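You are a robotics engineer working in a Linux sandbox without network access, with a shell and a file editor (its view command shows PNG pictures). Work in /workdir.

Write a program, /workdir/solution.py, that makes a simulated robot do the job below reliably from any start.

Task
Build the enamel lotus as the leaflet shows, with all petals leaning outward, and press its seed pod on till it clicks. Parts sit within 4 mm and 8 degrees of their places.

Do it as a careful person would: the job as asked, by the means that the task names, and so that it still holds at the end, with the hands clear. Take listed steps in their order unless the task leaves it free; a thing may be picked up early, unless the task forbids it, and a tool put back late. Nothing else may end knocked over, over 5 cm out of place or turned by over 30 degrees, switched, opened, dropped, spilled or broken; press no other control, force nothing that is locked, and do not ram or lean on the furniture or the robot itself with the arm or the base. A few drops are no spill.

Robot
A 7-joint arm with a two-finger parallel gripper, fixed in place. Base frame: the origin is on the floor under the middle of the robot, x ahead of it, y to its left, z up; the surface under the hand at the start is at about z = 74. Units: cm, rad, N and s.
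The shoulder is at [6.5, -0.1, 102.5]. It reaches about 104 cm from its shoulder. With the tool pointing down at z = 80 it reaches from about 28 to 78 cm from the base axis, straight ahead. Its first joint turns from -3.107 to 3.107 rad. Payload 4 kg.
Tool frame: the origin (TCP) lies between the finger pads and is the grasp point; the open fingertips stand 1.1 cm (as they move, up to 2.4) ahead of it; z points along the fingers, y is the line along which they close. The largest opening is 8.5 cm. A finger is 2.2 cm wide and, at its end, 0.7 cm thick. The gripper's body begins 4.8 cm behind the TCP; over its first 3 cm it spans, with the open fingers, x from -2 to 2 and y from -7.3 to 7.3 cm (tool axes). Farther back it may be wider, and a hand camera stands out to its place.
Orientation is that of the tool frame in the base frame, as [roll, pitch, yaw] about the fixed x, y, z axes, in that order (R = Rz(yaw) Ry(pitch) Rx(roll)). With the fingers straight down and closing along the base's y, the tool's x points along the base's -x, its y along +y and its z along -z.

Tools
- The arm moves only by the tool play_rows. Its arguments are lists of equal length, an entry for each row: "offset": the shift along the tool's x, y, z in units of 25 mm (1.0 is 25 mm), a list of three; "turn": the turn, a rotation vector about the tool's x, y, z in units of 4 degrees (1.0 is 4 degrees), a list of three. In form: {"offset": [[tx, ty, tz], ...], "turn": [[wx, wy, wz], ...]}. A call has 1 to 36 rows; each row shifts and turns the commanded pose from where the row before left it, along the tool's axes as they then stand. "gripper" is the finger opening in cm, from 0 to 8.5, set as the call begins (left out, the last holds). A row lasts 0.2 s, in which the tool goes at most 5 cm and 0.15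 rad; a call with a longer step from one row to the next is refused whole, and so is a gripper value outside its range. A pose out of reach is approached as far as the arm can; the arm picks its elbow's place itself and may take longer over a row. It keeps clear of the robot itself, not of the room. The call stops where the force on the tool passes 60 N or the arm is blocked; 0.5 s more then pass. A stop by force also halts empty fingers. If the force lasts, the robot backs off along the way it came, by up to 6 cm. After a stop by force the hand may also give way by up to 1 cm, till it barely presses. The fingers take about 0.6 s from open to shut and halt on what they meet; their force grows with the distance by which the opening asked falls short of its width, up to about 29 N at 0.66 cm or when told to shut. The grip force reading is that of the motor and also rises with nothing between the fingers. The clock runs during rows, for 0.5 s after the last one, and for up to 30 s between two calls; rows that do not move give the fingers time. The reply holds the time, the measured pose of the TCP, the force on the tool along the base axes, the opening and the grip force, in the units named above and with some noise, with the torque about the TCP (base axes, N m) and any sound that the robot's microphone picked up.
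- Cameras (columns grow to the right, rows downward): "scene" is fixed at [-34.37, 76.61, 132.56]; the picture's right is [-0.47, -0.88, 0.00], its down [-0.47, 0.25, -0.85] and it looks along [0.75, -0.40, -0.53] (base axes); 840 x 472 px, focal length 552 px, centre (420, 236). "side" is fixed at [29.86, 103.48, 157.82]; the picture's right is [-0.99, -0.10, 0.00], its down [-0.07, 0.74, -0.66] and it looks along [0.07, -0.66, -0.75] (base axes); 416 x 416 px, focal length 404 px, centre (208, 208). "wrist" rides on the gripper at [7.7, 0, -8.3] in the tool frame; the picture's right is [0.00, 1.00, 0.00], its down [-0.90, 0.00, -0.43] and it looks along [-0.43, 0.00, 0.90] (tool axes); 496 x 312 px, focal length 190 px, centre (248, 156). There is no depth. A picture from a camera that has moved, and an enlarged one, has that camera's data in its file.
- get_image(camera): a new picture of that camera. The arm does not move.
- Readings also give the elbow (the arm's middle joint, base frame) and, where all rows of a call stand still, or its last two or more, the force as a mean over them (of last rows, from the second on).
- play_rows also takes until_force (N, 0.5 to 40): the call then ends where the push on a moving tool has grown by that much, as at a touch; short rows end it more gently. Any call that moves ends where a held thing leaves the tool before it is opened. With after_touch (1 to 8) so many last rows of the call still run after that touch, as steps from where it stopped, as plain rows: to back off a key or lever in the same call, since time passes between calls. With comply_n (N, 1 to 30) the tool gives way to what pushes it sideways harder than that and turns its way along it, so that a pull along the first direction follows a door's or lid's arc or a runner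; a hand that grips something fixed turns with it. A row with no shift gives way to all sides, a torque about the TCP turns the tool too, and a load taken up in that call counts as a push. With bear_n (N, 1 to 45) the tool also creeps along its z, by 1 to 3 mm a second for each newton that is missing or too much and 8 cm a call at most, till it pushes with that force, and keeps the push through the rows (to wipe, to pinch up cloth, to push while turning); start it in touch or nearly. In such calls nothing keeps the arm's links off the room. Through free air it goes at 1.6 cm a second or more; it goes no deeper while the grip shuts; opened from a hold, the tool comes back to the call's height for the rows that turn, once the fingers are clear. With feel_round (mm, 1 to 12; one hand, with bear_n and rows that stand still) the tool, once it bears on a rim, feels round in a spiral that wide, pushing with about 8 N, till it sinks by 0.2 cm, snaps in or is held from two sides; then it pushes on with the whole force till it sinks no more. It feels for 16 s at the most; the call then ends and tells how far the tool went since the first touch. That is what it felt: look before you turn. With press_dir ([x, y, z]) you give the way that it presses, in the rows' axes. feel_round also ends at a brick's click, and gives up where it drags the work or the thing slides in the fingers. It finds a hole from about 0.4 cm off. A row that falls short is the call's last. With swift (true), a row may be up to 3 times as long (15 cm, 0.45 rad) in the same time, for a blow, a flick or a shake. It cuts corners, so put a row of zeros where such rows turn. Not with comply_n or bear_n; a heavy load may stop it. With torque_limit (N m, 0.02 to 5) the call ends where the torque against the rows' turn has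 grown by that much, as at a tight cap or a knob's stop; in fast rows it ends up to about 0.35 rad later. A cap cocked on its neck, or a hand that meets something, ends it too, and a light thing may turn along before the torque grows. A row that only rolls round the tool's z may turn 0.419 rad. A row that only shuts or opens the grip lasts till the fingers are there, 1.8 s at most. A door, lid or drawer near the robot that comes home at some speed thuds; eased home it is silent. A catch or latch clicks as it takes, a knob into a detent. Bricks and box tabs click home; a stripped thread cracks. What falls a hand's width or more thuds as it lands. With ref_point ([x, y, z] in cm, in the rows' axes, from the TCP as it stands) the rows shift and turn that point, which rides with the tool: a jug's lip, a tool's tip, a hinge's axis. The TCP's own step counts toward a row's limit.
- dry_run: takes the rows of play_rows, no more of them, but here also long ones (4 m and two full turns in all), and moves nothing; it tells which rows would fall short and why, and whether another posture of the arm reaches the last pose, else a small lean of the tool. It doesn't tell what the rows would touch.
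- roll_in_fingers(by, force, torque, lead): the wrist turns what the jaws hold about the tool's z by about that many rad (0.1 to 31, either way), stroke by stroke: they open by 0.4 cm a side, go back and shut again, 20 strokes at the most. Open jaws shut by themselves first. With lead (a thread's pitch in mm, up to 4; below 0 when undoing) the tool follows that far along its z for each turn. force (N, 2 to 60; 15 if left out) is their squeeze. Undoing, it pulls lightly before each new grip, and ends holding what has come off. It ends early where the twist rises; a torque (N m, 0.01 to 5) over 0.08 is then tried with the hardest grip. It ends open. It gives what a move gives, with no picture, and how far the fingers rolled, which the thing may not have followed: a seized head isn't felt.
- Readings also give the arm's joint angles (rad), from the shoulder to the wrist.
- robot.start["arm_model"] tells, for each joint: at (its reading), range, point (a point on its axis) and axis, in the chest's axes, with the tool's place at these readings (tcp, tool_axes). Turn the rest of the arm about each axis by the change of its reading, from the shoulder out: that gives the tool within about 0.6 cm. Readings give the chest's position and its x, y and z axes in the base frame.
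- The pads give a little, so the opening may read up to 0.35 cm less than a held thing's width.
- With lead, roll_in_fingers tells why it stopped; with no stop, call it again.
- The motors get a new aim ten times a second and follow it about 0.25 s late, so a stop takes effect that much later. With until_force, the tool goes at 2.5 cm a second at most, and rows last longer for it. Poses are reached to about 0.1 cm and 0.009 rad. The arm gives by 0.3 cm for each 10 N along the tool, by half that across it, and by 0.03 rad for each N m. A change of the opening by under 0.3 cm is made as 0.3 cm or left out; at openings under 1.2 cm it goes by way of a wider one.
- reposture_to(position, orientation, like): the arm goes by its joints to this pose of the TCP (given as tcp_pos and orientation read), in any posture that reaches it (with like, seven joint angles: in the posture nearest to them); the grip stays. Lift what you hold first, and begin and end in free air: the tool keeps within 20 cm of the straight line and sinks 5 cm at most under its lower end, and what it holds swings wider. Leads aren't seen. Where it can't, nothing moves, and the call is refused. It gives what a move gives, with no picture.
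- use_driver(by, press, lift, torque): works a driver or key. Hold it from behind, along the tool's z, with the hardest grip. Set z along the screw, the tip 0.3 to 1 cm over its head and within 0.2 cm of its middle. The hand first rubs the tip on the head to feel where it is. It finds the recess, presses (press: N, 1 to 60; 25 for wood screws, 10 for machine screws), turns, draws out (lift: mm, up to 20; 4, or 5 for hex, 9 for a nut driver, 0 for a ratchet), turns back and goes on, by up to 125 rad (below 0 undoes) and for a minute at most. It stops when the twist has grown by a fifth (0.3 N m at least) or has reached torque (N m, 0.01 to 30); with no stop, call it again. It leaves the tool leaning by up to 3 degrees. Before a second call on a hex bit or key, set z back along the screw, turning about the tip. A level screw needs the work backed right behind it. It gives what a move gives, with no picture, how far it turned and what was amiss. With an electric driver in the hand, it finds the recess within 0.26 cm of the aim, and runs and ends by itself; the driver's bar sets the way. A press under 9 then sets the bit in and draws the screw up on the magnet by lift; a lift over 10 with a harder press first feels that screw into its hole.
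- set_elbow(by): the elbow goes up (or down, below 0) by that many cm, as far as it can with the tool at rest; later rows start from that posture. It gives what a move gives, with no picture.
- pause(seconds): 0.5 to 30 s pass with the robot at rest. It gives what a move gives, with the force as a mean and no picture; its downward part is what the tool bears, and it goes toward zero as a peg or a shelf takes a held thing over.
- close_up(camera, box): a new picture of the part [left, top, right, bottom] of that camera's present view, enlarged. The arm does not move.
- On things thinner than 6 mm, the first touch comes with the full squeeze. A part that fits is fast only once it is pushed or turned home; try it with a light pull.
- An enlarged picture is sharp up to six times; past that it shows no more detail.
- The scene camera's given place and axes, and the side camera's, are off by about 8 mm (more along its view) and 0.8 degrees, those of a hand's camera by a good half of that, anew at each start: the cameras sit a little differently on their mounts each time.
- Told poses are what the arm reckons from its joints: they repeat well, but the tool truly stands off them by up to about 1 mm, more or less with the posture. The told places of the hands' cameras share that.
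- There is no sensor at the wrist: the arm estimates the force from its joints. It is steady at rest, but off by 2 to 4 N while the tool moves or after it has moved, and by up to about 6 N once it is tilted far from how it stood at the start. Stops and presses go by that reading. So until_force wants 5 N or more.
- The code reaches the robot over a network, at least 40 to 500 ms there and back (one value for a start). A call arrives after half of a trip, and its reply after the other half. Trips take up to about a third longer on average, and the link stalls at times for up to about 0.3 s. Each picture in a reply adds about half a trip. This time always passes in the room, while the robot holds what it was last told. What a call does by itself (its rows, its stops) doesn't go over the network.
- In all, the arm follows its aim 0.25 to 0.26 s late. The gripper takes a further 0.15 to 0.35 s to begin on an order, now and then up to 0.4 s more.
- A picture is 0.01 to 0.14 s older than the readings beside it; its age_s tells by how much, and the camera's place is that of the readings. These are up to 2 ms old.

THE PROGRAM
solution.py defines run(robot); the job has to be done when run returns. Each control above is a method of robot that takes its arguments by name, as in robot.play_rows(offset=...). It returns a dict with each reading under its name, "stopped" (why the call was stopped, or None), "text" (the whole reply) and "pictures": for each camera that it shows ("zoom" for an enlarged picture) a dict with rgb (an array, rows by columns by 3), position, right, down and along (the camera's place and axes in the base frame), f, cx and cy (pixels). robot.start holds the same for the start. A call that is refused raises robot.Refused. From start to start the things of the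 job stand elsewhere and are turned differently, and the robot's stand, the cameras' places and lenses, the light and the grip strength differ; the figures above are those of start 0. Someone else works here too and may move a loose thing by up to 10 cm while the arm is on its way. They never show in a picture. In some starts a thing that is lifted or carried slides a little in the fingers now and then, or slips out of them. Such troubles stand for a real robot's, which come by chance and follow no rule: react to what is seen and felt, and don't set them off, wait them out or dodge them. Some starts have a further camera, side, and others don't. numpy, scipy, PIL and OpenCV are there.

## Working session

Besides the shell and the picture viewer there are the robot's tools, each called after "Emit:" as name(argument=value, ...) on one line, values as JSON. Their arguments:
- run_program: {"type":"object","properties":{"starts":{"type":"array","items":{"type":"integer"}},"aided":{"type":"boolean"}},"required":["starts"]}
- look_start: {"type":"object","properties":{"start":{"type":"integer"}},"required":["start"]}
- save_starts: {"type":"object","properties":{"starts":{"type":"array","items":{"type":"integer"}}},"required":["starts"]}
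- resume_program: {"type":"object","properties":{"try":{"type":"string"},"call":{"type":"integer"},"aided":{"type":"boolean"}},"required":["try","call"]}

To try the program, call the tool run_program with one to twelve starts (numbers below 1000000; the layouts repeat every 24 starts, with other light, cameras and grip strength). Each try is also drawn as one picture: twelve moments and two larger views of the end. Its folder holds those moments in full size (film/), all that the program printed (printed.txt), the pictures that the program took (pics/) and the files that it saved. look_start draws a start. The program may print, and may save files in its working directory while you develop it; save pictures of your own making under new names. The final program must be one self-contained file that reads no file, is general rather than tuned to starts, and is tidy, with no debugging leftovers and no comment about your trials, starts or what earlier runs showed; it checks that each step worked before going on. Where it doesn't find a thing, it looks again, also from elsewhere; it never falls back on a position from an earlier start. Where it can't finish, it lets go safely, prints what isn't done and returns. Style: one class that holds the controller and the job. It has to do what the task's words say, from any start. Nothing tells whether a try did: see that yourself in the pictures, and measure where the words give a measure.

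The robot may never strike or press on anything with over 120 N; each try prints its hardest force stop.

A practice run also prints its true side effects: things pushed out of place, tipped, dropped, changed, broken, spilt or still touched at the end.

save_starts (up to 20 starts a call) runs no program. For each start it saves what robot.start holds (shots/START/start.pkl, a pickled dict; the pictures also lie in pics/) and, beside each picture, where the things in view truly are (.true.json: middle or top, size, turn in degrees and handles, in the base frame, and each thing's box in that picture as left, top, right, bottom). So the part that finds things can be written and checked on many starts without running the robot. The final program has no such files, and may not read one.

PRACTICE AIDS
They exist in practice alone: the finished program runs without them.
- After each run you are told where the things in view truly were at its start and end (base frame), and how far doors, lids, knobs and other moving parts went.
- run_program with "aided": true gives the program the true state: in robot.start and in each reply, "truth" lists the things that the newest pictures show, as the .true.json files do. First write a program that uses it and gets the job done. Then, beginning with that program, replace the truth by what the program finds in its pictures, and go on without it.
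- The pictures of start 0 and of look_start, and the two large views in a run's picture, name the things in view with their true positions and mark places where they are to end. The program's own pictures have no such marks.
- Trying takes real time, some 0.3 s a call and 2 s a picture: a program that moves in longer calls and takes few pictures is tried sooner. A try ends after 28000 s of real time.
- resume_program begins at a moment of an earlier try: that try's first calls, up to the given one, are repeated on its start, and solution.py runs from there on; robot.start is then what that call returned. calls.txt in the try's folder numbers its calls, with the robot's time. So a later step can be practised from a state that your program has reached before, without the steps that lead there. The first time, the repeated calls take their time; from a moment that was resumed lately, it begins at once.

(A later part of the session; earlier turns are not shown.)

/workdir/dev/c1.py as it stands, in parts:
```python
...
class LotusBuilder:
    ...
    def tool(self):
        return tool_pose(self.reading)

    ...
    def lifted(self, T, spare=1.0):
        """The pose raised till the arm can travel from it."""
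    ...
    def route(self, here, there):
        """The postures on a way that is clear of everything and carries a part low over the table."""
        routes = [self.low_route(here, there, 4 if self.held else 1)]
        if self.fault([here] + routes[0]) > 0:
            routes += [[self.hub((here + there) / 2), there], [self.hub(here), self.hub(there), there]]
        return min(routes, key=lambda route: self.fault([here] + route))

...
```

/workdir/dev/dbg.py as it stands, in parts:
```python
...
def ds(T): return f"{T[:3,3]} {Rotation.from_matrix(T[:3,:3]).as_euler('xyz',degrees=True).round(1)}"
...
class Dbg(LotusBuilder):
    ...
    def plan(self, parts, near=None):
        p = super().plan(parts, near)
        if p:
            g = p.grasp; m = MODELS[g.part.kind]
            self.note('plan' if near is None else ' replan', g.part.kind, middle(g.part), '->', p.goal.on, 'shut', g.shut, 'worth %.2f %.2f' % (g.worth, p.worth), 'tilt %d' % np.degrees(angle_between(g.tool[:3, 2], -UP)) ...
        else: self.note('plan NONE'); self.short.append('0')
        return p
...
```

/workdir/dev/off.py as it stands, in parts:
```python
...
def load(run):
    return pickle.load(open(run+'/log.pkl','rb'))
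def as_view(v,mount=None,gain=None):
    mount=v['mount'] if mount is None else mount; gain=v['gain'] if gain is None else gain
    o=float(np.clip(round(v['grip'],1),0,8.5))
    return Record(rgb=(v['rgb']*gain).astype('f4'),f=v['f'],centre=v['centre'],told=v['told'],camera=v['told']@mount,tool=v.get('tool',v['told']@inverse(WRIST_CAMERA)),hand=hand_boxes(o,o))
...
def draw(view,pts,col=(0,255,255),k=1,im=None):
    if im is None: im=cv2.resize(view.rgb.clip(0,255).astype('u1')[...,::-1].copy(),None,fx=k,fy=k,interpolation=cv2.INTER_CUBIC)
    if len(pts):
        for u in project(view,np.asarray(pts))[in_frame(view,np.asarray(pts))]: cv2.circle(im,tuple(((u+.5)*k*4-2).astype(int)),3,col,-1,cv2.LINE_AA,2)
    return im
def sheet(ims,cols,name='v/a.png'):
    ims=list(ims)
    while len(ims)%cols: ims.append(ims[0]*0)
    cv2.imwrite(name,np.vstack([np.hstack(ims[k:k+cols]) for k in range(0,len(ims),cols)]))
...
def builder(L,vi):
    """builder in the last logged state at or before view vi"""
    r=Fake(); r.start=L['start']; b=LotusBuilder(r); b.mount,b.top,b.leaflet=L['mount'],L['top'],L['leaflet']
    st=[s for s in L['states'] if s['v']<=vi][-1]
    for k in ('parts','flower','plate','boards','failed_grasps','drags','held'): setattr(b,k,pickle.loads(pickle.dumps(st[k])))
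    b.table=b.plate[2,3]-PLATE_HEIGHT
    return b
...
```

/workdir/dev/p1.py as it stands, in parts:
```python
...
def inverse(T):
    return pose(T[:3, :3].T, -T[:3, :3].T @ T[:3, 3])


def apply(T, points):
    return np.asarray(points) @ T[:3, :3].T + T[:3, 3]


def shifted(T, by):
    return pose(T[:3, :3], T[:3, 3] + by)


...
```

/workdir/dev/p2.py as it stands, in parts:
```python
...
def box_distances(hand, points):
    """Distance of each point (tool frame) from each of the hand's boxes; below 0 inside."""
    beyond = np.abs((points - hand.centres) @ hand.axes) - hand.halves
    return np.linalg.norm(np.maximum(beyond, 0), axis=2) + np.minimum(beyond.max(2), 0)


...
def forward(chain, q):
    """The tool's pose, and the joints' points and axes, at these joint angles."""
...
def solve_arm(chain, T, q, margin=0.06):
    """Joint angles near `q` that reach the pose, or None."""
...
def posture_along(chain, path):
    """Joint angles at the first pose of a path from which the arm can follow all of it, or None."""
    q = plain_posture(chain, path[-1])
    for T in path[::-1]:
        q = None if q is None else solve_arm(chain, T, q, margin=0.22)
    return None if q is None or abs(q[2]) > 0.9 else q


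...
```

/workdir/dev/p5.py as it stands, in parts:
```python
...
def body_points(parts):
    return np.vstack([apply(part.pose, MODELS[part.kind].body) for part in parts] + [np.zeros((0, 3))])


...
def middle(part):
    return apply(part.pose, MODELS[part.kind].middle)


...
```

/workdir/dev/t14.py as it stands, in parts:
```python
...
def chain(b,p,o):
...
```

Emit:
run_program(starts=[24,40,31,16,7,8,17,18,19,15,0,38], aided=true)

```text
start 24: the program ran to its end; ended at 1959 s after 911 calls; force stops 0; side effects: none; picture: runs/026_start24/film.png
truly, at the start (base frame, cm): lotus stand middle [38.8, 32.6, 78.5], turned 101.0 degrees; large petal middle [11.4, 58.5, 74.8], turned -51.0 degrees; large petal middle [33.6, 54.7, 75.2], turned 83.0 degrees; large petal middle [24.3, 48.7, 76.0], turned 20.0 degrees; large petal middle [21.9, 68.0, 75.0], turned -135.0 degrees; large petal middle [27.6, 73.0, 74.5], turned -126.0 degrees; small petal middle [60.0, 13.7, 79.1], turned 46.0 degrees; small petal middle [55.2, 11.5, 75.8], turned 15.0 degrees; small petal middle [64.3, 1.0, 74.7], turned 89.0 degrees; small petal middle [59.5, 7.9, 75.6], turned 11.0 degrees; small petal middle [87.0, 9.1, 74.5], turned -133.0 degrees; seed pod middle [73.4, 21.4, 76.4], turned -140.0 degrees
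truly, at the end (base frame, cm): lotus stand middle [38.8, 32.6, 78.5], turned 101.0 degrees; large petal middle [32.4, 35.6, 83.7], turned 155.0 degrees; large petal middle [39.7, 39.7, 83.7], turned 83.0 degrees; large petal middle [45.8, 34.0, 83.7], turned 11.0 degrees; large petal middle [34.0, 27.4, 83.7], turned -133.0 degrees; large petal middle [42.3, 26.4, 83.7], turned -61.0 degrees; small petal middle [41.5, 35.5, 84.4], turned 47.0 degrees; small petal middle [38.4, 28.7, 84.4], turned -97.0 degrees; small petal middle [36.9, 36.0, 84.4], turned 119.0 degrees; small petal middle [35.0, 31.8, 84.4], turned -169.0 degrees; small petal middle [42.4, 31.0, 84.4], turned -25.0 degrees; seed pod middle [38.8, 32.6, 84.1], turned -108.0 degrees; small petal board middle [71.3, 13.1, 75.2], turned -44.0 degrees; lotus leaflet middle [75.5, 48.3, 87.3], turned -54.0 degrees
The lotus is built and its pod has clicked.
e e lS lTc e lS lTc e lS lTc e lS lTc e lS i sS sS sT e sR sS sTc e sR sS sTc e sR sS i pE pS i flower 11 real 1691

start 40: the program ran to its end; ended at 2446 s after 1291 calls; force stops 0; side effects: none; picture: runs/026_start40/film.png
truly, at the start (base frame, cm): lotus stand middle [37.2, 35.6, 78.5], turned -50.0 degrees; large petal middle [13.7, 58.2, 76.6], turned -82.0 degrees; large petal middle [23.4, 55.1, 75.2], turned 165.0 degrees; large petal middle [33.2, 61.5, 75.2], turned -55.0 degrees; large petal middle [27.5, 74.6, 74.7], turned -27.0 degrees; large petal middle [17.3, 47.8, 74.7], turned -72.0 degrees; small petal middle [71.5, 30.5, 74.6], turned 172.0 degrees; small petal middle [48.9, 19.3, 75.8], turned -35.0 degrees; small petal middle [68.2, 14.8, 75.4], turned -170.0 degrees; small petal middle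 [61.7, 3.5, 75.1], turned 18.0 degrees; small petal middle [63.7, 25.0, 76.1], turned 41.0 degrees; seed pod middle [75.9, 20.4, 76.4], turned -67.0 degrees; small petal board middle [64.4, 18.7, 75.2], turned -41.0 degrees
truly, at the end (base frame, cm): lotus stand middle [37.2, 35.6, 78.5], turned -50.0 degrees; large petal middle [44.3, 36.0, 83.7], turned 4.0 degrees; large petal middle [39.0, 42.5, 83.7], turned 76.0 degrees; large petal middle [31.2, 39.5, 83.7], turned 148.0 degrees; large petal middle [31.7, 31.0, 83.7], turned -140.0 degrees; large petal middle [39.8, 29.0, 83.7], turned -68.0 degrees; small petal middle [35.7, 39.3, 84.4], turned 112.0 degrees; small petal middle [40.5, 33.5, 84.4], turned -32.0 degrees; small petal middle [33.3, 35.3, 84.4], turned -176.0 degrees; small petal middle [36.2, 31.8, 84.4], turned -104.0 degrees; small petal middle [40.2, 38.1, 84.4], turned 40.0 degrees; seed pod middle [37.2, 35.6, 84.1], turned -57.0 degrees; small petal board middle [64.4, 18.8, 75.2], turned -41.0 degrees
Setback: the arm was stopped on its way.
Setback: the fingers did not close on the small petal.
Setback: the part has left the fingers.
Setback: the part has slid in the fingers.
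Setback: the arm was stopped on its way.
Setback: the arm was stopped on its way.
Setback: the arm was stopped on its way.
The lotus is built and its pod has clicked.
e e lSx lS lS lTc e lS 0 DRAG e lTc e lS i ! e e ! sT e ! e sR sS sT e ! sRx ! e ! e sS sTc e sR sS sTc e sR ! e i sTc e sR sS 0 DRAG e sTc e sR sS i pE pS i flower 11 real 2162

start 31: the program ran to its end; ended at 1596 s after 890 calls; force stops 0; side effects: none; picture: runs/026_start31/film.png
truly, at the start (base frame, cm): lotus stand middle [35.6, 36.3, 78.5], turned -104.0 degrees; large petal middle [26.2, 70.9, 74.7], turned 14.0 degrees; large petal middle [33.6, 58.3, 75.0], turned 102.0 degrees; large petal middle [20.2, 55.3, 75.2], turned -10.0 degrees; large petal middle [8.7, 63.8, 74.8], turned -170.0 degrees; large petal middle [4.6, 54.2, 74.4], turned -46.0 degrees; small petal middle [61.9, -6.3, 74.5], turned -158.0 degrees; small petal middle [60.2, 0.8, 75.4], turned 153.0 degrees; small petal middle [70.6, 23.0, 75.3], turned 164.0 degrees; small petal middle [61.3, 26.8, 75.0], turned -105.0 degrees; small petal middle [70.0, 4.2, 75.3], turned 139.0 degrees; seed pod middle [76.3, 12.3, 76.4], turned 149.0 degrees; small petal board middle [64.7, 12.4, 75.2], turned -45.0 degrees
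truly, at the end (base frame, cm): lotus stand middle [35.7, 36.3, 78.5], turned -104.0 degrees; large petal middle [28.7, 38.1, 83.7], turned 166.0 degrees; large petal middle [42.3, 38.9, 83.7], turned 22.0 degrees; large petal middle [40.2, 30.8, 83.7], turned -50.0 degrees; large petal middle [35.2, 43.4, 83.7], turned 94.0 degrees; large petal middle [31.8, 30.2, 83.7], turned -122.0 degrees; small petal middle [39.5, 35.3, 84.4], turned -14.0 degrees; small petal middle [32.0, 34.8, 84.4], turned -158.0 degrees; small petal middle [33.2, 39.3, 84.4], turned 130.0 degrees; small petal middle [37.7, 39.6, 84.4], turned 58.0 degrees; small petal middle [35.9, 32.4, 84.4], turned -86.0 degrees; seed pod middle [35.7, 36.3, 84.1], turned 83.0 degrees; lotus leaflet middle [68.8, 50.6, 87.3], turned -52.0 degrees; small petal board middle [64.7, 12.4, 75.2], turned -45.0 degrees
The lotus is built and its pod has clicked.
e e lS lS lSx lTc e lS lTc e lSxx i sS 0 sSx sR sS sTc e sR sS 0 DRAG e 0 DRAG e sR sS i pT e pE pS i flower 11 real 1464

start 16: the program ran to its end; ended at 1892 s after 922 calls; force stops 0; side effects: none; picture: runs/026_start16/film.png
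truly, at the start (base frame, cm): lotus stand middle [37.2, 35.6, 78.5], turned -50.0 degrees; large petal middle [13.7, 58.2, 76.6], turned -82.0 degrees; large petal middle [23.4, 55.1, 75.2], turned 165.0 degrees; large petal middle [33.2, 61.5, 75.2], turned -55.0 degrees; large petal middle [27.5, 74.6, 74.7], turned -27.0 degrees; large petal middle [17.3, 47.8, 74.7], turned -72.0 degrees; small petal middle [71.5, 30.5, 74.6], turned 172.0 degrees; small petal middle [48.9, 19.3, 75.8], turned -35.0 degrees; small petal middle [68.2, 14.8, 75.4], turned -170.0 degrees; small petal middle [61.7, 3.5, 75.1], turned 18.0 degrees; small petal middle [63.7, 25.0, 76.1], turned 41.0 degrees; seed pod middle [75.9, 20.4, 76.4], turned -67.0 degrees; small petal board middle [64.4, 18.7, 75.2], turned -41.0 degrees
truly, at the end (base frame, cm): lotus stand middle [37.2, 35.6, 78.5], turned -50.0 degrees; large petal middle [38.9, 42.5, 83.7], turned 76.0 degrees; large petal middle [39.8, 29.0, 83.7], turned -68.0 degrees; large petal middle [44.3, 36.1, 83.7], turned 4.0 degrees; large petal middle [31.7, 31.0, 83.7], turned -140.0 degrees; large petal middle [31.1, 39.4, 83.7], turned 148.0 degrees; small petal middle [33.3, 35.4, 84.4], turned -176.0 degrees; small petal middle [36.2, 31.8, 84.4], turned -104.0 degrees; small petal middle [40.2, 38.1, 84.4], turned 40.0 degrees; small petal middle [40.5, 33.5, 84.4], turned -32.0 degrees; small petal middle [35.7, 39.3, 84.4], turned 112.0 degrees; seed pod middle [37.2, 35.6, 84.1], turned -57.0 degrees; small petal board middle [64.4, 18.7, 75.2], turned -41.0 degrees
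Setback: the arm was stopped on its way.
Setback: the hand did not get where it was sent.
The lotus is built and its pod has clicked.
e e lS lS lS lTc e lS lTc e lS i sS sT e sR sS sT e sR sS sTc e sR ! sS 0 DRAG ? e 0 DRAG e sR sS i pE ! pE pS i flower 11 real 1668

start 7: the program ran to its end; ended at 1979 s after 1096 calls; force stops 0; side effects: none; picture: runs/026_start7/film.png
truly, at the start (base frame, cm): lotus stand middle [35.6, 36.3, 78.5], turned -104.0 degrees; large petal middle [26.2, 70.9, 74.7], turned 14.0 degrees; large petal middle [33.6, 58.3, 75.0], turned 102.0 degrees; large petal middle [20.2, 55.3, 75.2], turned -10.0 degrees; large petal middle [8.7, 63.8, 74.8], turned -170.0 degrees; large petal middle [4.6, 54.2, 74.4], turned -46.0 degrees; small petal middle [61.9, -6.3, 74.5], turned -158.0 degrees; small petal middle [60.2, 0.8, 75.4], turned 153.0 degrees; small petal middle [70.6, 23.0, 75.3], turned 164.0 degrees; small petal middle [61.3, 26.8, 75.0], turned -105.0 degrees; small petal middle [70.0, 4.2, 75.3], turned 139.0 degrees; seed pod middle [76.3, 12.3, 76.4], turned 149.0 degrees
truly, at the end (base frame, cm): lotus stand middle [35.7, 36.3, 78.5], turned -104.0 degrees; large petal middle [28.8, 38.0, 83.7], turned 166.0 degrees; large petal middle [35.2, 43.4, 83.7], turned 94.0 degrees; large petal middle [40.3, 30.8, 83.7], turned -50.0 degrees; large petal middle [42.3, 39.0, 83.7], turned 22.0 degrees; large petal middle [32.0, 30.2, 83.7], turned -122.0 degrees; small petal middle [39.5, 35.4, 84.4], turned -14.0 degrees; small petal middle [36.0, 32.4, 84.4], turned -86.0 degrees; small petal middle [32.1, 34.8, 84.4], turned -158.0 degrees; small petal middle [33.2, 39.3, 84.4], turned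 130.0 degrees; small petal middle [37.8, 39.6, 84.4], turned 58.0 degrees; seed pod middle [35.7, 36.3, 84.1], turned 172.0 degrees; lotus leaflet middle [68.8, 50.6, 87.3], turned -52.0 degrees; small petal board middle [64.7, 12.4, 75.2], turned -45.0 degrees
Setback: the tab does not find its slot.
The lotus is built and its pod has clicked.
e e lS lS lRxxxxxxxx ! lT e lSxx lTc e lS lTc e lSx i sS sR sSxx sR sS sTc e sR sS 0 DRAG e sTc e sR sS i pT e pE pS i flower 11 real 1756

start 8: the program ran to its end; ended at 1862 s after 867 calls; force stops 0; side effects: none; picture: runs/026_start8/film.png
truly, at the start (base frame, cm): lotus stand middle [47.2, 14.1, 78.5], turned 94.0 degrees; large petal middle [71.1, 47.5, 75.2], turned 91.0 degrees; large petal middle [61.2, 33.8, 75.0], turned 85.0 degrees; large petal middle [59.6, 52.7, 76.5], turned -32.0 degrees; large petal middle [45.8, 44.2, 74.7], turned -159.0 degrees; large petal middle [46.3, 33.3, 74.4], turned 98.0 degrees; small petal middle [68.4, -33.8, 74.6], turned 44.0 degrees; small petal middle [68.4, -21.4, 75.4], turned -94.0 degrees; small petal middle [72.0, -16.8, 74.6], turned 117.0 degrees; small petal middle [63.7, -12.8, 76.1], turned 14.0 degrees; small petal middle [46.4, -31.4, 75.1], turned 114.0 degrees; seed pod middle [52.1, -22.4, 76.4], turned 115.0 degrees; large petal board middle [59.6, 43.4, 75.2], turned -89.0 degrees
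truly, at the end (base frame, cm): lotus stand middle [47.2, 14.1, 78.5], turned 94.0 degrees; large petal middle [41.7, 9.5, 83.7], turned -140.0 degrees; large petal middle [41.2, 17.9, 83.7], turned 148.0 degrees; large petal middle [54.3, 14.5, 83.7], turned 4.0 degrees; large petal middle [49.0, 21.0, 83.7], turned 76.0 degrees; large petal middle [49.9, 7.5, 83.7], turned -68.0 degrees; small petal middle [46.2, 10.3, 84.4], turned -104.0 degrees; small petal middle [50.5, 12.0, 84.4], turned -32.0 degrees; small petal middle [43.3, 13.9, 84.4], turned -176.0 degrees; small petal middle [50.2, 16.6, 84.4], turned 40.0 degrees; small petal middle [45.8, 17.7, 84.4], turned 112.0 degrees; seed pod middle [47.2, 14.1, 84.1], turned 64.0 degrees; small petal board middle [58.2, -19.0, 75.2], turned -96.0 degrees; lotus leaflet middle [86.3, 11.7, 87.3], turned -85.0 degrees
Setback: the fingers did not close on the small petal.
Setback: the fingers did not close on the small petal.
The lotus is built and its pod has clicked.
e e lS lSx lS lS lT e lS i sS sTc e sS sTc e sR sS e ! sR sS 0 DRAG e e ! 0 DRAG ? e 0 DRAG e sR sS i pE pS i flower 11 real 1605

start 17: the program ran to its end; ended at 2093 s after 989 calls; force stops 0; side effects: none; picture: runs/026_start17/film.png
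truly, at the start (base frame, cm): lotus stand middle [53.7, 8.2, 78.5], turned 45.0 degrees; large petal middle [49.1, 55.2, 75.2], turned -107.0 degrees; large petal middle [44.0, 31.9, 74.4], turned 26.0 degrees; large petal middle [60.6, 33.9, 75.0], turned -91.0 degrees; large petal middle [61.2, 54.8, 75.2], turned -161.0 degrees; large petal middle [58.9, 48.3, 75.6], turned 123.0 degrees; small petal middle [64.8, -6.1, 75.3], turned 161.0 degrees; small petal middle [63.5, -17.3, 75.4], turned -53.0 degrees; small petal middle [54.5, -33.0, 74.5], turned -168.0 degrees; small petal middle [64.9, -27.8, 75.3], turned 31.0 degrees; small petal middle [51.3, -30.3, 74.6], turned 143.0 degrees; seed pod middle [40.2, -26.7, 75.8], turned 132.0 degrees; small petal board middle [54.5, -17.0, 75.2], turned -90.0 degrees; lotus leaflet middle [86.2, 14.3, 87.3], turned -87.0 degrees
truly, at the end (base frame, cm): lotus stand middle [53.7, 8.2, 78.5], turned 45.0 degrees; large petal middle [58.8, 3.2, 83.7], turned -45.0 degrees; large petal middle [52.5, 15.3, 83.7], turned 99.0 degrees; large petal middle [46.7, 9.3, 83.7], turned 171.0 degrees; large petal middle [60.1, 11.5, 83.7], turned 27.0 degrees; large petal middle [50.5, 1.9, 83.7], turned -117.0 degrees; small petal middle [50.2, 6.4, 84.4], turned -153.0 degrees; small petal middle [55.5, 11.8, 84.4], turned 63.0 degrees; small petal middle [57.6, 7.7, 84.4], turned -9.0 degrees; small petal middle [54.4, 4.4, 84.4], turned -81.0 degrees; small petal middle [50.9, 11.0, 84.4], turned 135.0 degrees; seed pod middle [53.7, 8.2, 84.1], turned -137.0 degrees; small petal board middle [54.5, -17.0, 75.2], turned -90.0 degrees; lotus leaflet middle [86.2, 14.3, 87.3], turned -87.0 degrees
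Setback: the arm was stopped on its way.
Setback: the hand did not get where it was sent.
The lotus is built and its pod has clicked.
e e ! e lT e lS lTc e lS lTc e lS lTc e lS lTc ! e i lS i sS sR sS sR sS sTc e sT e sR sS 0 DRAG e sR sS i pE pS i flower 11 real 1782

start 18: the program ran to its end; ended at 2079 s after 1041 calls; force stops 0; side effects: none; picture: runs/026_start18/film.png
truly, at the start (base frame, cm): lotus stand middle [32.4, 27.1, 78.5], turned 0.0 degrees; large petal middle [33.0, 60.8, 74.4], turned 132.0 degrees; large petal middle [5.5, 60.1, 76.0], turned 73.0 degrees; large petal middle [13.4, 47.3, 76.4], turned 62.0 degrees; large petal middle [11.9, 64.5, 76.6], turned 44.0 degrees; large petal middle [20.6, 60.8, 75.3], turned -119.0 degrees; small petal middle [49.9, 16.8, 79.1], turned 45.0 degrees; small petal middle [62.9, -1.5, 74.6], turned 69.0 degrees; small petal middle [67.2, 21.1, 75.4], turned 14.0 degrees; small petal middle [44.5, 18.3, 74.6], turned 18.0 degrees; small petal middle [53.9, 6.2, 76.0], turned 53.0 degrees; seed pod middle [67.8, 14.4, 76.4], turned 38.0 degrees; small petal board middle [61.2, 15.9, 75.2], turned -45.0 degrees
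truly, at the end (base frame, cm): lotus stand middle [32.4, 27.1, 78.5], turned 0.0 degrees; large petal middle [36.5, 32.9, 83.7], turned 54.0 degrees; large petal middle [39.1, 24.9, 83.7], turned -18.0 degrees; large petal middle [28.1, 32.8, 83.7], turned 126.0 degrees; large petal middle [25.6, 24.9, 83.7], turned -162.0 degrees; large petal middle [32.4, 19.9, 83.7], turned -90.0 degrees; small petal middle [32.3, 31.0, 84.4], turned 90.0 degrees; small petal middle [30.1, 23.9, 84.4], turned -126.0 degrees; small petal middle [28.6, 28.2, 84.4], turned 162.0 degrees; small petal middle [36.1, 28.3, 84.4], turned 18.0 degrees; small petal middle [34.7, 23.9, 84.4], turned -54.0 degrees; seed pod middle [32.4, 27.1, 84.1], turned 54.0 degrees; small petal board middle [61.2, 15.9, 75.2], turned -45.0 degrees
Setback: the fingers did not close on the large petal.
Setback: the fingers did not close on the large petal.
Setback: the fingers did not close on the large petal.
Setback: the arm was stopped on its way.
The lotus is built and its pod has clicked.
e e lS lS lS e ! e ! e ! lTc e lS lTc e lS i sS sS sRxx ! e sTc e sR sS sTc e sT e sR sS 0 0 DRAG e 0 DRAG e sR sS i pE pS i flower 11 real 1833

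start 19: the program ran to its end; ended at 2153 s after 1085 calls; force stops 0; side effects: none; picture: runs/026_start19/film.png
truly, at the start (base frame, cm): lotus stand middle [48.2, 19.2, 78.5], turned -45.0 degrees; large petal middle [19.7, 59.3, 75.0], turned 20.0 degrees; large petal middle [43.6, 49.6, 75.2], turned 55.0 degrees; large petal middle [36.4, 40.6, 74.7], turned -67.0 degrees; large petal middle [33.4, 64.4, 75.2], turned -29.0 degrees; large petal middle [36.1, 57.8, 75.2], turned 141.0 degrees; small petal middle [76.1, 15.6, 76.0], turned -67.0 degrees; small petal middle [74.3, 22.8, 75.4], turned -44.0 degrees; small petal middle [60.5, 7.3, 76.3], turned 57.0 degrees; small petal middle [76.1, 2.3, 76.1], turned 53.0 degrees; small petal middle [69.9, -5.0, 74.5], turned -56.0 degrees; seed pod middle [88.4, 7.9, 76.3], turned -15.0 degrees
truly, at the end (base frame, cm): lotus stand middle [48.2, 19.2, 78.5], turned -45.0 degrees; large petal middle [41.8, 22.4, 83.7], turned 153.0 degrees; large petal middle [49.3, 26.3, 83.7], turned 81.0 degrees; large petal middle [51.4, 12.9, 83.7], turned -63.0 degrees; large petal middle [55.2, 20.4, 83.7], turned 9.0 degrees; large petal middle [43.2, 14.1, 83.7], turned -135.0 degrees; small petal middle [47.6, 15.3, 84.4], turned -99.0 degrees; small petal middle [50.9, 22.0, 84.4], turned 45.0 degrees; small petal middle [46.4, 22.7, 84.4], turned 117.0 degrees; small petal middle [44.3, 18.6, 84.4], turned -171.0 degrees; small petal middle [51.7, 17.4, 84.4], turned -27.0 degrees; seed pod middle [97.5, -6.7, 75.5], turned -38.0 degrees; small petal board middle [74.7, 10.5, 75.2], turned -37.0 degrees
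Setback: the part has left the fingers.
Setback: no seed pod can be got at.
Setback: no seed pod can be got at.
Setback: no seed pod can be got at.
Setback: no seed pod can be got at.
Setback: no seed pod can be got at.
Setback: no seed pod can be got at.
Setback: no seed pod can be got at.
Setback: no seed pod can be got at.
Setback: no seed pod can be got at.
Setback: no seed pod can be got at.
Setback: no seed pod can be got at.
Setback: no seed pod can be got at.
Setback: no seed pod can be got at.
Setback: no seed pod can be got at.
STOP
e e lS lS lS lS lTc e lR lS i sS sS ! e i sS sT e sT e sT e sR sS sT e sR sS sT e sT e sR sS i ? e 0 e ! 0 e ! 0 e ! 0 e ! 0 e ! 0 e ! 0 e ! 0 e ! 0 e ! 0 e ! 0 e ! 0 e ! 0 e ! 0 e ! flower 10 real 1902

start 15: the program ran to its end; ended at 1231 s after 692 calls; force stops 0; side effects: none; picture: runs/026_start15/film.png
truly, at the start (base frame, cm): lotus stand middle [29.8, 38.3, 78.5], turned 151.0 degrees; large petal middle [5.3, 58.9, 74.7], turned -76.0 degrees; large petal middle [16.9, 59.7, 76.1], turned -135.0 degrees; large petal middle [16.4, 51.2, 76.2], turned 56.0 degrees; large petal middle [34.8, 63.5, 75.0], turned 117.0 degrees; large petal middle [19.1, 79.4, 75.0], turned -112.0 degrees; small petal middle [60.9, 6.5, 75.8], turned 48.0 degrees; small petal middle [79.1, 19.1, 75.3], turned 141.0 degrees; small petal middle [61.7, 34.2, 75.3], turned -143.0 degrees; small petal middle [68.4, 30.9, 75.4], turned 56.0 degrees; small petal middle [50.0, 15.1, 74.8], turned -5.0 degrees; seed pod middle [66.5, 24.5, 76.4], turned 114.0 degrees; small petal board middle [63.0, 20.5, 75.2], turned -46.0 degrees
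truly, at the end (base frame, cm): lotus stand middle [29.8, 38.3, 78.5], turned 151.0 degrees; large petal middle [30.8, 31.2, 83.7], turned -83.0 degrees; large petal middle [33.2, 44.6, 83.7], turned 61.0 degrees; large petal middle [23.4, 35.3, 83.7], turned -155.0 degrees; large petal middle [36.8, 37.0, 83.7], turned -11.0 degrees; large petal middle [24.9, 43.5, 83.7], turned 133.0 degrees; small petal middle [27.9, 34.9, 84.4], turned -119.0 degrees; small petal middle [32.5, 35.4, 84.4], turned -47.0 degrees; small petal middle [29.3, 42.2, 84.4], turned 97.0 degrees; small petal middle [33.4, 40.0, 84.4], turned 25.0 degrees; small petal middle [26.0, 39.1, 84.4], turned 169.0 degrees; seed pod middle [29.8, 38.3, 84.1], turned -119.0 degrees; small petal board middle [63.0, 20.5, 75.2], turned -46.0 degrees
The lotus is built and its pod has clicked.
e e lS lS lS lS lS i sS sS sR sS sR sS sTc e sR sS i pE pS i flower 11 real 1205

start 0: the program ran to its end; ended at 1748 s after 898 calls; force stops 0; side effects: none; picture: runs/026_start0/film.png
truly, at the start (base frame, cm): lotus stand middle [38.8, 32.6, 78.5], turned 101.0 degrees; large petal middle [11.4, 58.5, 74.8], turned -51.0 degrees; large petal middle [33.6, 54.7, 75.2], turned 83.0 degrees; large petal middle [24.3, 48.7, 76.0], turned 20.0 degrees; large petal middle [21.9, 68.0, 75.0], turned -135.0 degrees; large petal middle [27.5, 73.0, 74.5], turned -126.0 degrees; small petal middle [60.0, 13.8, 79.1], turned 46.0 degrees; small petal middle [55.2, 11.5, 75.8], turned 15.0 degrees; small petal middle [64.3, 1.0, 74.7], turned 89.0 degrees; small petal middle [59.5, 7.9, 75.6], turned 11.0 degrees; small petal middle [87.0, 9.1, 74.5], turned -133.0 degrees; seed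 pod middle [73.4, 21.4, 76.4], turned -140.0 degrees; large petal board middle [26.6, 56.8, 75.2], turned -60.0 degrees
truly, at the end (base frame, cm): lotus stand middle [38.8, 32.6, 78.5], turned 101.0 degrees; large petal middle [42.4, 26.4, 83.7], turned -61.0 degrees; large petal middle [45.8, 34.0, 83.7], turned 11.0 degrees; large petal middle [39.6, 39.7, 83.7], turned 83.0 degrees; large petal middle [34.0, 27.3, 83.7], turned -133.0 degrees; large petal middle [32.4, 35.6, 83.7], turned 155.0 degrees; small petal middle [38.4, 28.7, 84.4], turned -97.0 degrees; small petal middle [36.9, 36.0, 84.4], turned 119.0 degrees; small petal middle [42.4, 31.0, 84.4], turned -25.0 degrees; small petal middle [41.5, 35.5, 84.4], turned 47.0 degrees; small petal middle [35.0, 31.8, 84.4], turned -169.0 degrees; seed pod middle [38.8, 32.6, 84.1], turned -93.0 degrees; small petal board middle [71.3, 13.1, 75.2], turned -44.0 degrees; lotus leaflet middle [75.5, 48.3, 87.3], turned -54.0 degrees
Setback: the fingers did not close on the large petal.
The lotus is built and its pod has clicked.
e e lS e ! lTc e lS lTc e lS lTc e lS lTc e lS i sS sS sR sS sTc e sR sS sTc e sR sS i pE pS i flower 11 real 1536

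start 38: the program ran to its end; ended at 2381 s after 1179 calls; force stops 0; side effects: none; picture: runs/026_start38/film.png
truly, at the start (base frame, cm): lotus stand middle [44.9, 25.5, 78.5], turned -45.0 degrees; large petal middle [40.0, 58.0, 75.0], turned -125.0 degrees; large petal middle [10.0, 60.0, 74.7], turned 177.0 degrees; large petal middle [26.4, 38.4, 74.4], turned -6.0 degrees; large petal middle [15.8, 47.2, 74.3], turned -39.0 degrees; large petal middle [24.2, 66.5, 75.2], turned -46.0 degrees; small petal middle [69.4, 27.8, 75.0], turned -84.0 degrees; small petal middle [69.7, -2.9, 75.2], turned 4.0 degrees; small petal middle [84.1, 13.7, 75.3], turned -163.0 degrees; small petal middle [75.8, 21.7, 75.4], turned -37.0 degrees; small petal middle [57.5, 6.5, 74.5], turned -61.0 degrees; seed pod middle [71.4, -10.9, 75.5], turned -133.0 degrees; small petal board middle [71.8, 12.4, 75.2], turned -45.0 degrees
truly, at the end (base frame, cm): lotus stand middle [44.9, 25.5, 78.5], turned -45.0 degrees; large petal middle [46.0, 32.5, 83.7], turned 81.0 degrees; large petal middle [51.9, 26.5, 83.7], turned 9.0 degrees; large petal middle [38.5, 28.7, 83.7], turned 153.0 degrees; large petal middle [39.8, 20.4, 83.7], turned -135.0 degrees; large petal middle [48.1, 19.1, 83.7], turned -63.0 degrees; small petal middle [48.4, 23.7, 84.4], turned -27.0 degrees; small petal middle [43.1, 29.0, 84.4], turned 117.0 degrees; small petal middle [44.3, 21.6, 84.4], turned -99.0 degrees; small petal middle [41.0, 24.9, 84.4], turned -171.0 degrees; small petal middle [47.6, 28.3, 84.4], turned 45.0 degrees; seed pod middle [44.9, 25.5, 84.1], turned -6.0 degrees; small petal board middle [71.8, 12.4, 75.2], turned -45.0 degrees
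Setback: the fingers did not close on the large petal.
Setback: the hand did not get where it was sent.
Setback: the hand did not get where it was sent.
Setback: the arm was stopped on its way.
The lotus is built and its pod has clicked.
e e lS lS lS e ! ? e ? e ? e ? e ? e ? e lTc e ! e i ? e lTc e lS lTc e lS i ! e sT e sTc e sSx ? e ! e sTc e sS sTc e sR sS sTc e sR sS 0 DRAG e sR sS i pE pS i flower 11 real 2038
```

```bash
cd /workdir
grep -n "plan pod\|renew\|examine" runs/026_start19/notes.txt | tail -22 | head -10 | cut -c1-200; export OMP_NUM_THREADS=1; python3 - <<'E'
exec(open('dev/off.py').read())
L=load('runs/026_start19'); last=None
for k,v in enumerate(L['views']):
    for t in (v['truth'] or []):
        if 'pod' in t['name']:
            c=np.array(t['centre'])
            if last is None or np.linalg.norm(c-last)>.1: print(k,v['t'],v['tag'],c,t.get('tilt'),t.get('turn'))
            last=c; kk=(k,v['t'])
print(L['top'],L['boards'][1][:3,3],L['leaflet'][:3,3])
for s in L['states']: print(s['v'],[middle(p) for p in s['parts'] if p.kind=='pod'],end=';') if s['name']=='fetch' else 0
E
```

```text
325:1574 v177 examine [45.44 38.93 74.36] 8 p0.70 s0.78 flower 9
327:1585 v178  renew True [-0.01  0.02  0.  ] 0.1
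337:1646 v184 examine [45.44 38.93 74.36] 8 p0.70 s0.82 flower 9
339:1666 v185  renew True [ 0.07 -0.08  0.  ] 0.6
356:1727 v193  renew True [0.05 0.   0.  ] 0.2
394:1798 v204 plan pod [88.68  7.62 76.04] -> table shut 3.2 worth 0.68 -0.61 tilt 39 grip [ 1.42 -0.   -1.41] [-16.1 -25.7  33.7]
395:1818 v205  renew False [0. 0. 0.] 0.0
396:1840 v208 examine [88.68  7.62 76.04] 14 p0.57 flower 10
398:1863 v211 examine [97.4  -7.2  75.59] 9 p0.66 flower 10
401:1884 v214 examine [97.31 -7.2  75.67] 9 p0.60 flower 10
0 9.6 calibrate [88.4  7.9 76.3] 112 None
205 1817.7 fetch [97.5 -6.7 75.5] 78 None
namespace(frame=array([[ 0.7 ,  0.71,  0.  , 38.9 ],
       [-0.71,  0.7 ,  0.  ,  9.97],
       [ 0.  ,  0.  ,  1.  , 74.03],
       [ 0.  ,  0.  ,  0.  ,  1.  ]]), ends=[-69.0, 59.0]) [74.6  10.26 74.03] [66.75 42.56 74.03]
20 [array([88.68,  7.62, 76.04])];29 [array([88.68,  7.62, 76.04])];38 [array([88.68,  7.62, 76.04])];47 [array([88.68,  7.62, 76.04])];56 [array([88.68,  7.62, 76.04])];60 [array([88.68,  7.62, 76.04])];68 [array([88.68,  7.62, 76.04])];80 [array([88.68,  7.62, 76.04])];89 [array([88.68,  7.62, 76.04])];100 [array([88.68,  7.62, 76.04])];109 [array([88.68,  7.62, 76.04])];116 [array([88.68,  7.62, 76.04])];123 [array([88.68,  7.62, 76.04])];130 [array([88.68,  7.62, 76.04])];138 [array([88.68,  7.62, 76.04])];147 [array([88.68,  7.62, 76.04])];154 [array([88.68,  7.62, 76.04])];162 [array([88.68,  7.62, 76.04])];171 [array([88.68,  7.62, 76.04])];178 [array([88.68,  7.62, 76.04])];185 [array([88.68,  7.62, 76.04])];193 [array([88.68,  7.62, 76.04])];205 [array([88.68,  7.62, 76.04])];209 [array([97.4 , -7.2 , 75.59])];212 [array([97.31, -7.2 , 75.67])];215 [array([97.34, -7.19, 75.65])];218 [array([97.35, -7.19, 75.66])];221 [array([97.35, -7.2 , 75.65])];224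 [array([97.31, -7.2 , 75.63])];227 [array([97.37, -7.19, 75.63])];230 [array([97.34, -7.2 , 75.65])];233 [array([97.35, -7.19, 75.65])];236 [array([97.3 , -7.17, 75.62])];239 [array([97.33, -7.19, 75.65])];242 [array([97.34, -7.18, 75.66])];245 [array([97.32, -7.19, 75.65])];248 [array([97.3 , -7.19, 75.66])];251 [array([97.34, -7.19, 75.66])];
```

View /workdir/runs/026_start19/film.png

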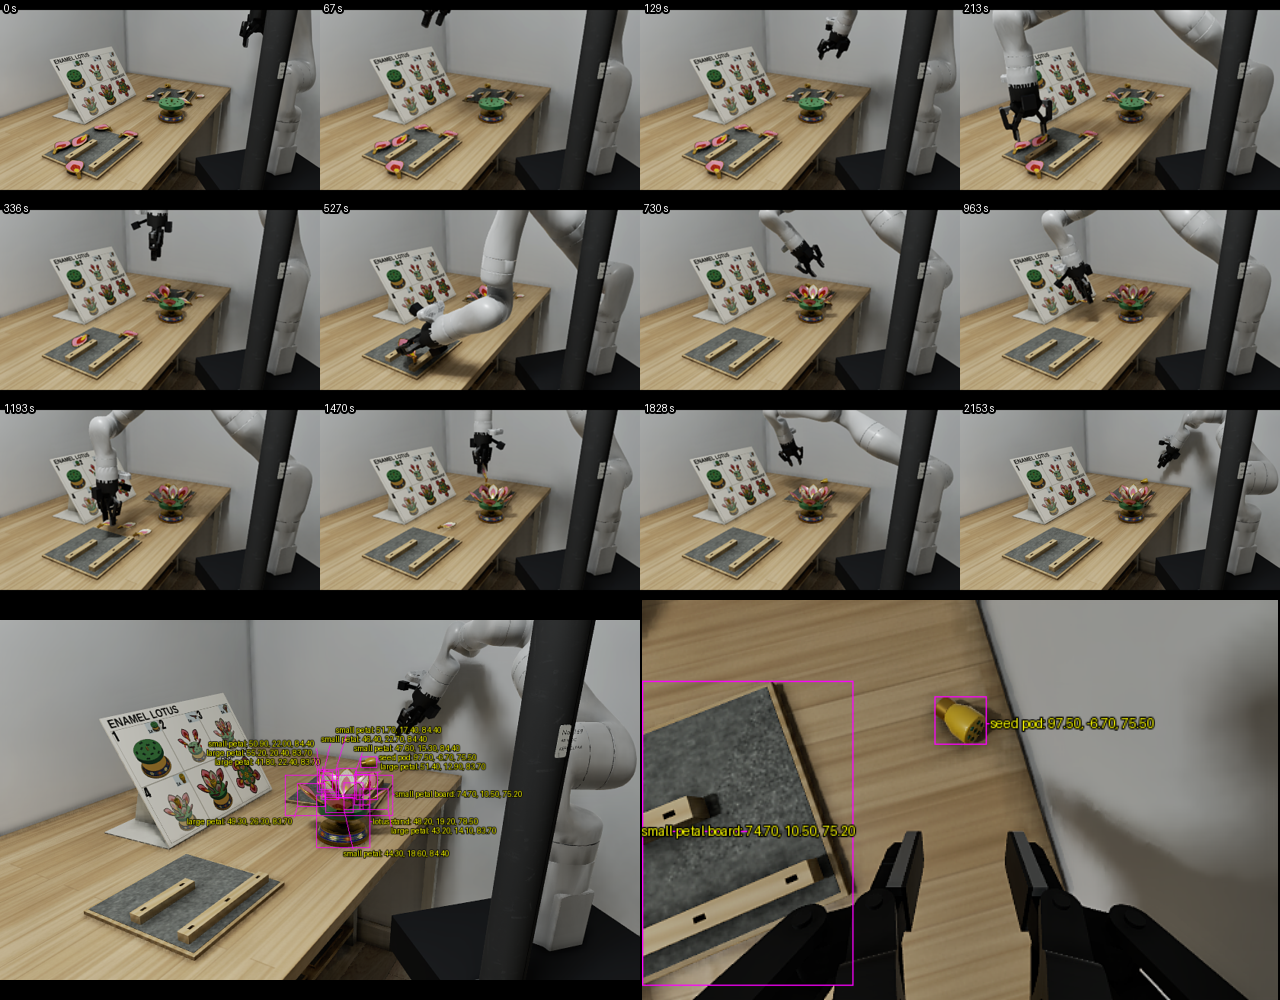

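```bash
cd /workdir; export OMP_NUM_THREADS=1; python3 - <<'E'
exec(open('dev/off.py').read())
L=load('runs/026_start19'); last=None
print([(k,int(v['t'])) for k,v in enumerate(L['views'][:207]) if any('pod' in t['name'] for t in (v['truth'] or []))][-25:])
V=L['views']; b=builder(L,205)
sheet([draw(as_view(V[k]),[[88.4,7.9,76.3],[97.5,-6.7,75.5]]) for k in (18,19,205,206,207,208)],3)
print(apply(inverse(b.top.frame),[[88.4,7.9,76.3],[97.5,-6.7,75.5],b.chain.shoulder]))
E
sed -n 385,397p runs/026_start19/notes.txt | cut -c1-200; grep -n "left the tool\|thud" runs/026_start19/notes.txt | cut -c1-220
```

```text
[(182, 1626), (183, 1632), (184, 1646), (185, 1666), (186, 1676), (187, 1688), (188, 1688), (189, 1693), (190, 1696), (191, 1702), (192, 1705), (193, 1726), (194, 1737), (195, 1751), (196, 1751), (197, 1757), (198, 1760), (199, 1766), (200, 1770), (201, 1776), (202, 1783), (203, 1790), (204, 1798), (205, 1817), (206, 1829)]
[[ 36.26  33.76   2.27]
 [ 53.05  29.97   1.47]
 [-16.   -30.41  28.47]]
1798 v204   seated ('large', 2) True 0.79 [-0.01 -0.01 -0.03] [ 0.7 -0.2  0.7]
1798 v204   seated ('large', 3) True 0.73 [ 0.03 -0.01 -0.01] [-0.6 -1.1 -0. ]
1798 v204   seated ('large', 4) True 0.73 [ 0.02 -0.03 -0.03] [ 0.1 -0.6  0.4]
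1798 v204   seated ('small', 0) True 0.74 [-0.09  0.01 -0.04] [-0.5  2.1  0.5]
1798 v204   seated ('small', 1) True 0.87 [-0.02  0.01 -0.08] [-0.   1.3  0.4]
1798 v204   seated ('small', 2) True 0.76 [-0.07  0.05  0.01] [0.6 1.  0.1]
1798 v204   seated ('small', 3) True 0.70 [-0.09  0.02  0.  ] [0.5 1.3 1.7]
1798 v204   seated ('small', 4) True 0.73 [-0.12 -0.04 -0.04] [-1.1  2.8 -0.2]
1798 v204 inspect_flower p0.70 flower 10
1798 v204 plan pod [88.68  7.62 76.04] -> table shut 3.2 worth 0.68 -0.61 tilt 39 grip [ 1.42 -0.   -1.41] [-16.1 -25.7  33.7]
1818 v205  renew False [0. 0. 0.] 0.0
1840 v208 examine [88.68  7.62 76.04] 14 p0.57 flower 10
1840 v208 plan NONE
161:769 v93   play {} stop: stopped in row 1: the held thing left the tool; the commanded pose is now t F [1.0, -0.8, -0.8] w 0.0 z 89.49
```

View /workdir/v/a.png

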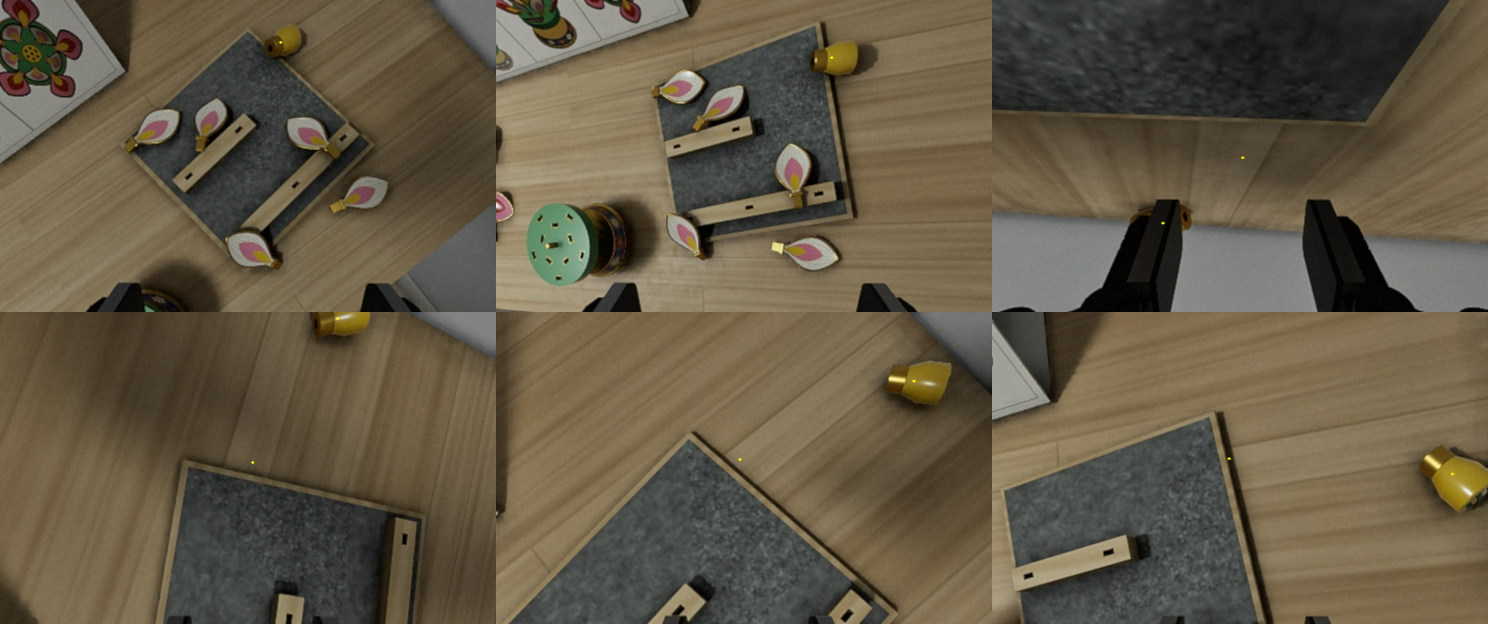

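```bash
cd /workdir; awk '$0 ~ / (179[0-9]|18[012][0-9])\./' runs/026_start19/calls.txt | cut -c1-420; head -3 runs/026_start19/calls.txt | cut -c1-300; ls runs/026_start19 runs/026_start19/film
```

```text
913 1790.6 s pause
914 1790.7 s close_up
915 1796.7 s reposture_to
916 1798.0 s pause
917 1798.1 s close_up
918 1809.1 s play_rows
919 1813.2 s reposture_to
920 1816.4 s play_rows
921 1817.7 s pause
922 1817.9 s close_up
923 1819.3 s play_rows
924 1828.3 s reposture_to
925 1829.6 s pause
926 1829.8 s close_up
1 8.3 s reposture_to
2 9.6 s pause
3 9.8 s get_image
runs/026_start19:
calls.txt
film
film.png
log.pkl
notes.txt
pics
printed.txt
solution.py

runs/026_start19/film:
00_0s.png
01_67s.png
02_129s.png
03_213s.png
04_336s.png
05_527s.png
06_730s.png
07_963s.png
08_1193s.png
09_1470s.png
10_1828s.png
11_2153s.png
```

```bash
cd /workdir; export OMP_NUM_THREADS=1; python3 - <<'E'
exec(open('dev/off.py').read())
L=load('runs/026_start19'); V=L['views']; b=builder(L,205); b.held=None
for k in (203,204,205): print(k,ds(V[k]['tool']),[(t['centre'],t.get('turn'),t.get('tilt')) for t in V[k]['truth'] if 'pod' in t['name']])
P=[p for p in b.parts if p.kind=='pod']; pl=b.plan(P); g=pl.grasp; print(ds(g.tool),g.tool[:3,2],pl.posture)
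b.reading={**b.reading,'grip_width':4.1}
hover=shifted(g.tool,-6*g.tool[:3,2]); up=b.lifted(hover); print(ds(hover),ds(up))
here=posture_along(b.chain,[V[204]['tool']]); there=solve_arm(b.chain,up,pl.posture); r=b.route(here,there); print(here,r)
body=body_points(P)
for a,c in zip([here]+r,r):
    for q in np.linspace(a,c,8):
        T=forward(b.chain,q)[0]; print(T[:3,3],'%.1f'%box_distances(b.hand,apply(inverse(T),body)).min(),end=' ; ')
print(box_distances(b.hand,apply(inverse(hover),body)).min())
print([t for t in V[204]['truth'] if 'pod' in t['name']], V[204]['t'])
E
ls runs/026_start19/pics | tail -5; ls runs/026_start19/pics | wc -l
```

```text
203 [ 38.3   14.64 101.25] [179.9 -23.6  24.3] [([88.4, 7.9, 76.3], None, 112)]
204 [ 53.26   7.6  100.08] [-163.4  -25.8   85.7] [([88.4, 7.9, 76.3], None, 112)]
205 [85.27 10.27 81.47] [-177.9   39.6  145.3] [([97.5, -6.7, 75.5], None, 78)]
[88.34  7.89 76.76] [-177.9   39.6  145.4] [ 0.5  -0.39 -0.77] [ 0.33  1.11 -0.01  0.78  0.72  0.96  1.85]
[85.32 10.25 81.38] [-177.9   39.6  145.4] [85.32 10.25 87.54] [-177.9   39.6  145.4]
[-0.11  0.65  0.    1.22 -0.42  1.6   1.73] [array([ 0.33,  1.11, -0.01,  0.78,  0.72,  0.97,  1.85])]
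[ 53.26   7.6  100.08] 35.6 ; [56.72  5.68 95.89] 30.8 ; [60.77  4.04 92.54] 26.1 ; [65.37  3.01 90.07] 21.2 ; [70.37  2.89 88.44] 16.3 ; [75.56  3.96 87.57] 11.7 ; [80.65  6.38 87.33] 8.0 ; [85.32 10.25 87.54] 7.5 ; 2.319170790359388
[{'name': 'seed pod', 'centre': [88.4, 7.9, 76.3], 'size': [3.2, 3.2, 4.6], 'yaw': -14.0, 'tilt': 112, 'foot_top_z': [73.7, 78.8]}] 1798.0
992_zoom.png
995_zoom.json
995_zoom.png
998_zoom.json
998_zoom.png
508
```

```bash
cd /workdir; python3 - <<'E'
import cv2,numpy as np
ims=[cv2.imread('runs/026_start19/film/'+f) for f in ('00_0s.png','06_730s.png','07_963s.png','08_1193s.png','09_1470s.png','10_1828s.png')]
print(ims[0].shape)
ims=[cv2.resize(i[170:330,330:650],None,fx=1.6,fy=1.6,interpolation=cv2.INTER_CUBIC) for i in ims]
cv2.imwrite('v/a.png',np.vstack([np.hstack(ims[:3]),np.hstack(ims[3:])]))
E
```

```text
(400, 640, 3)
```

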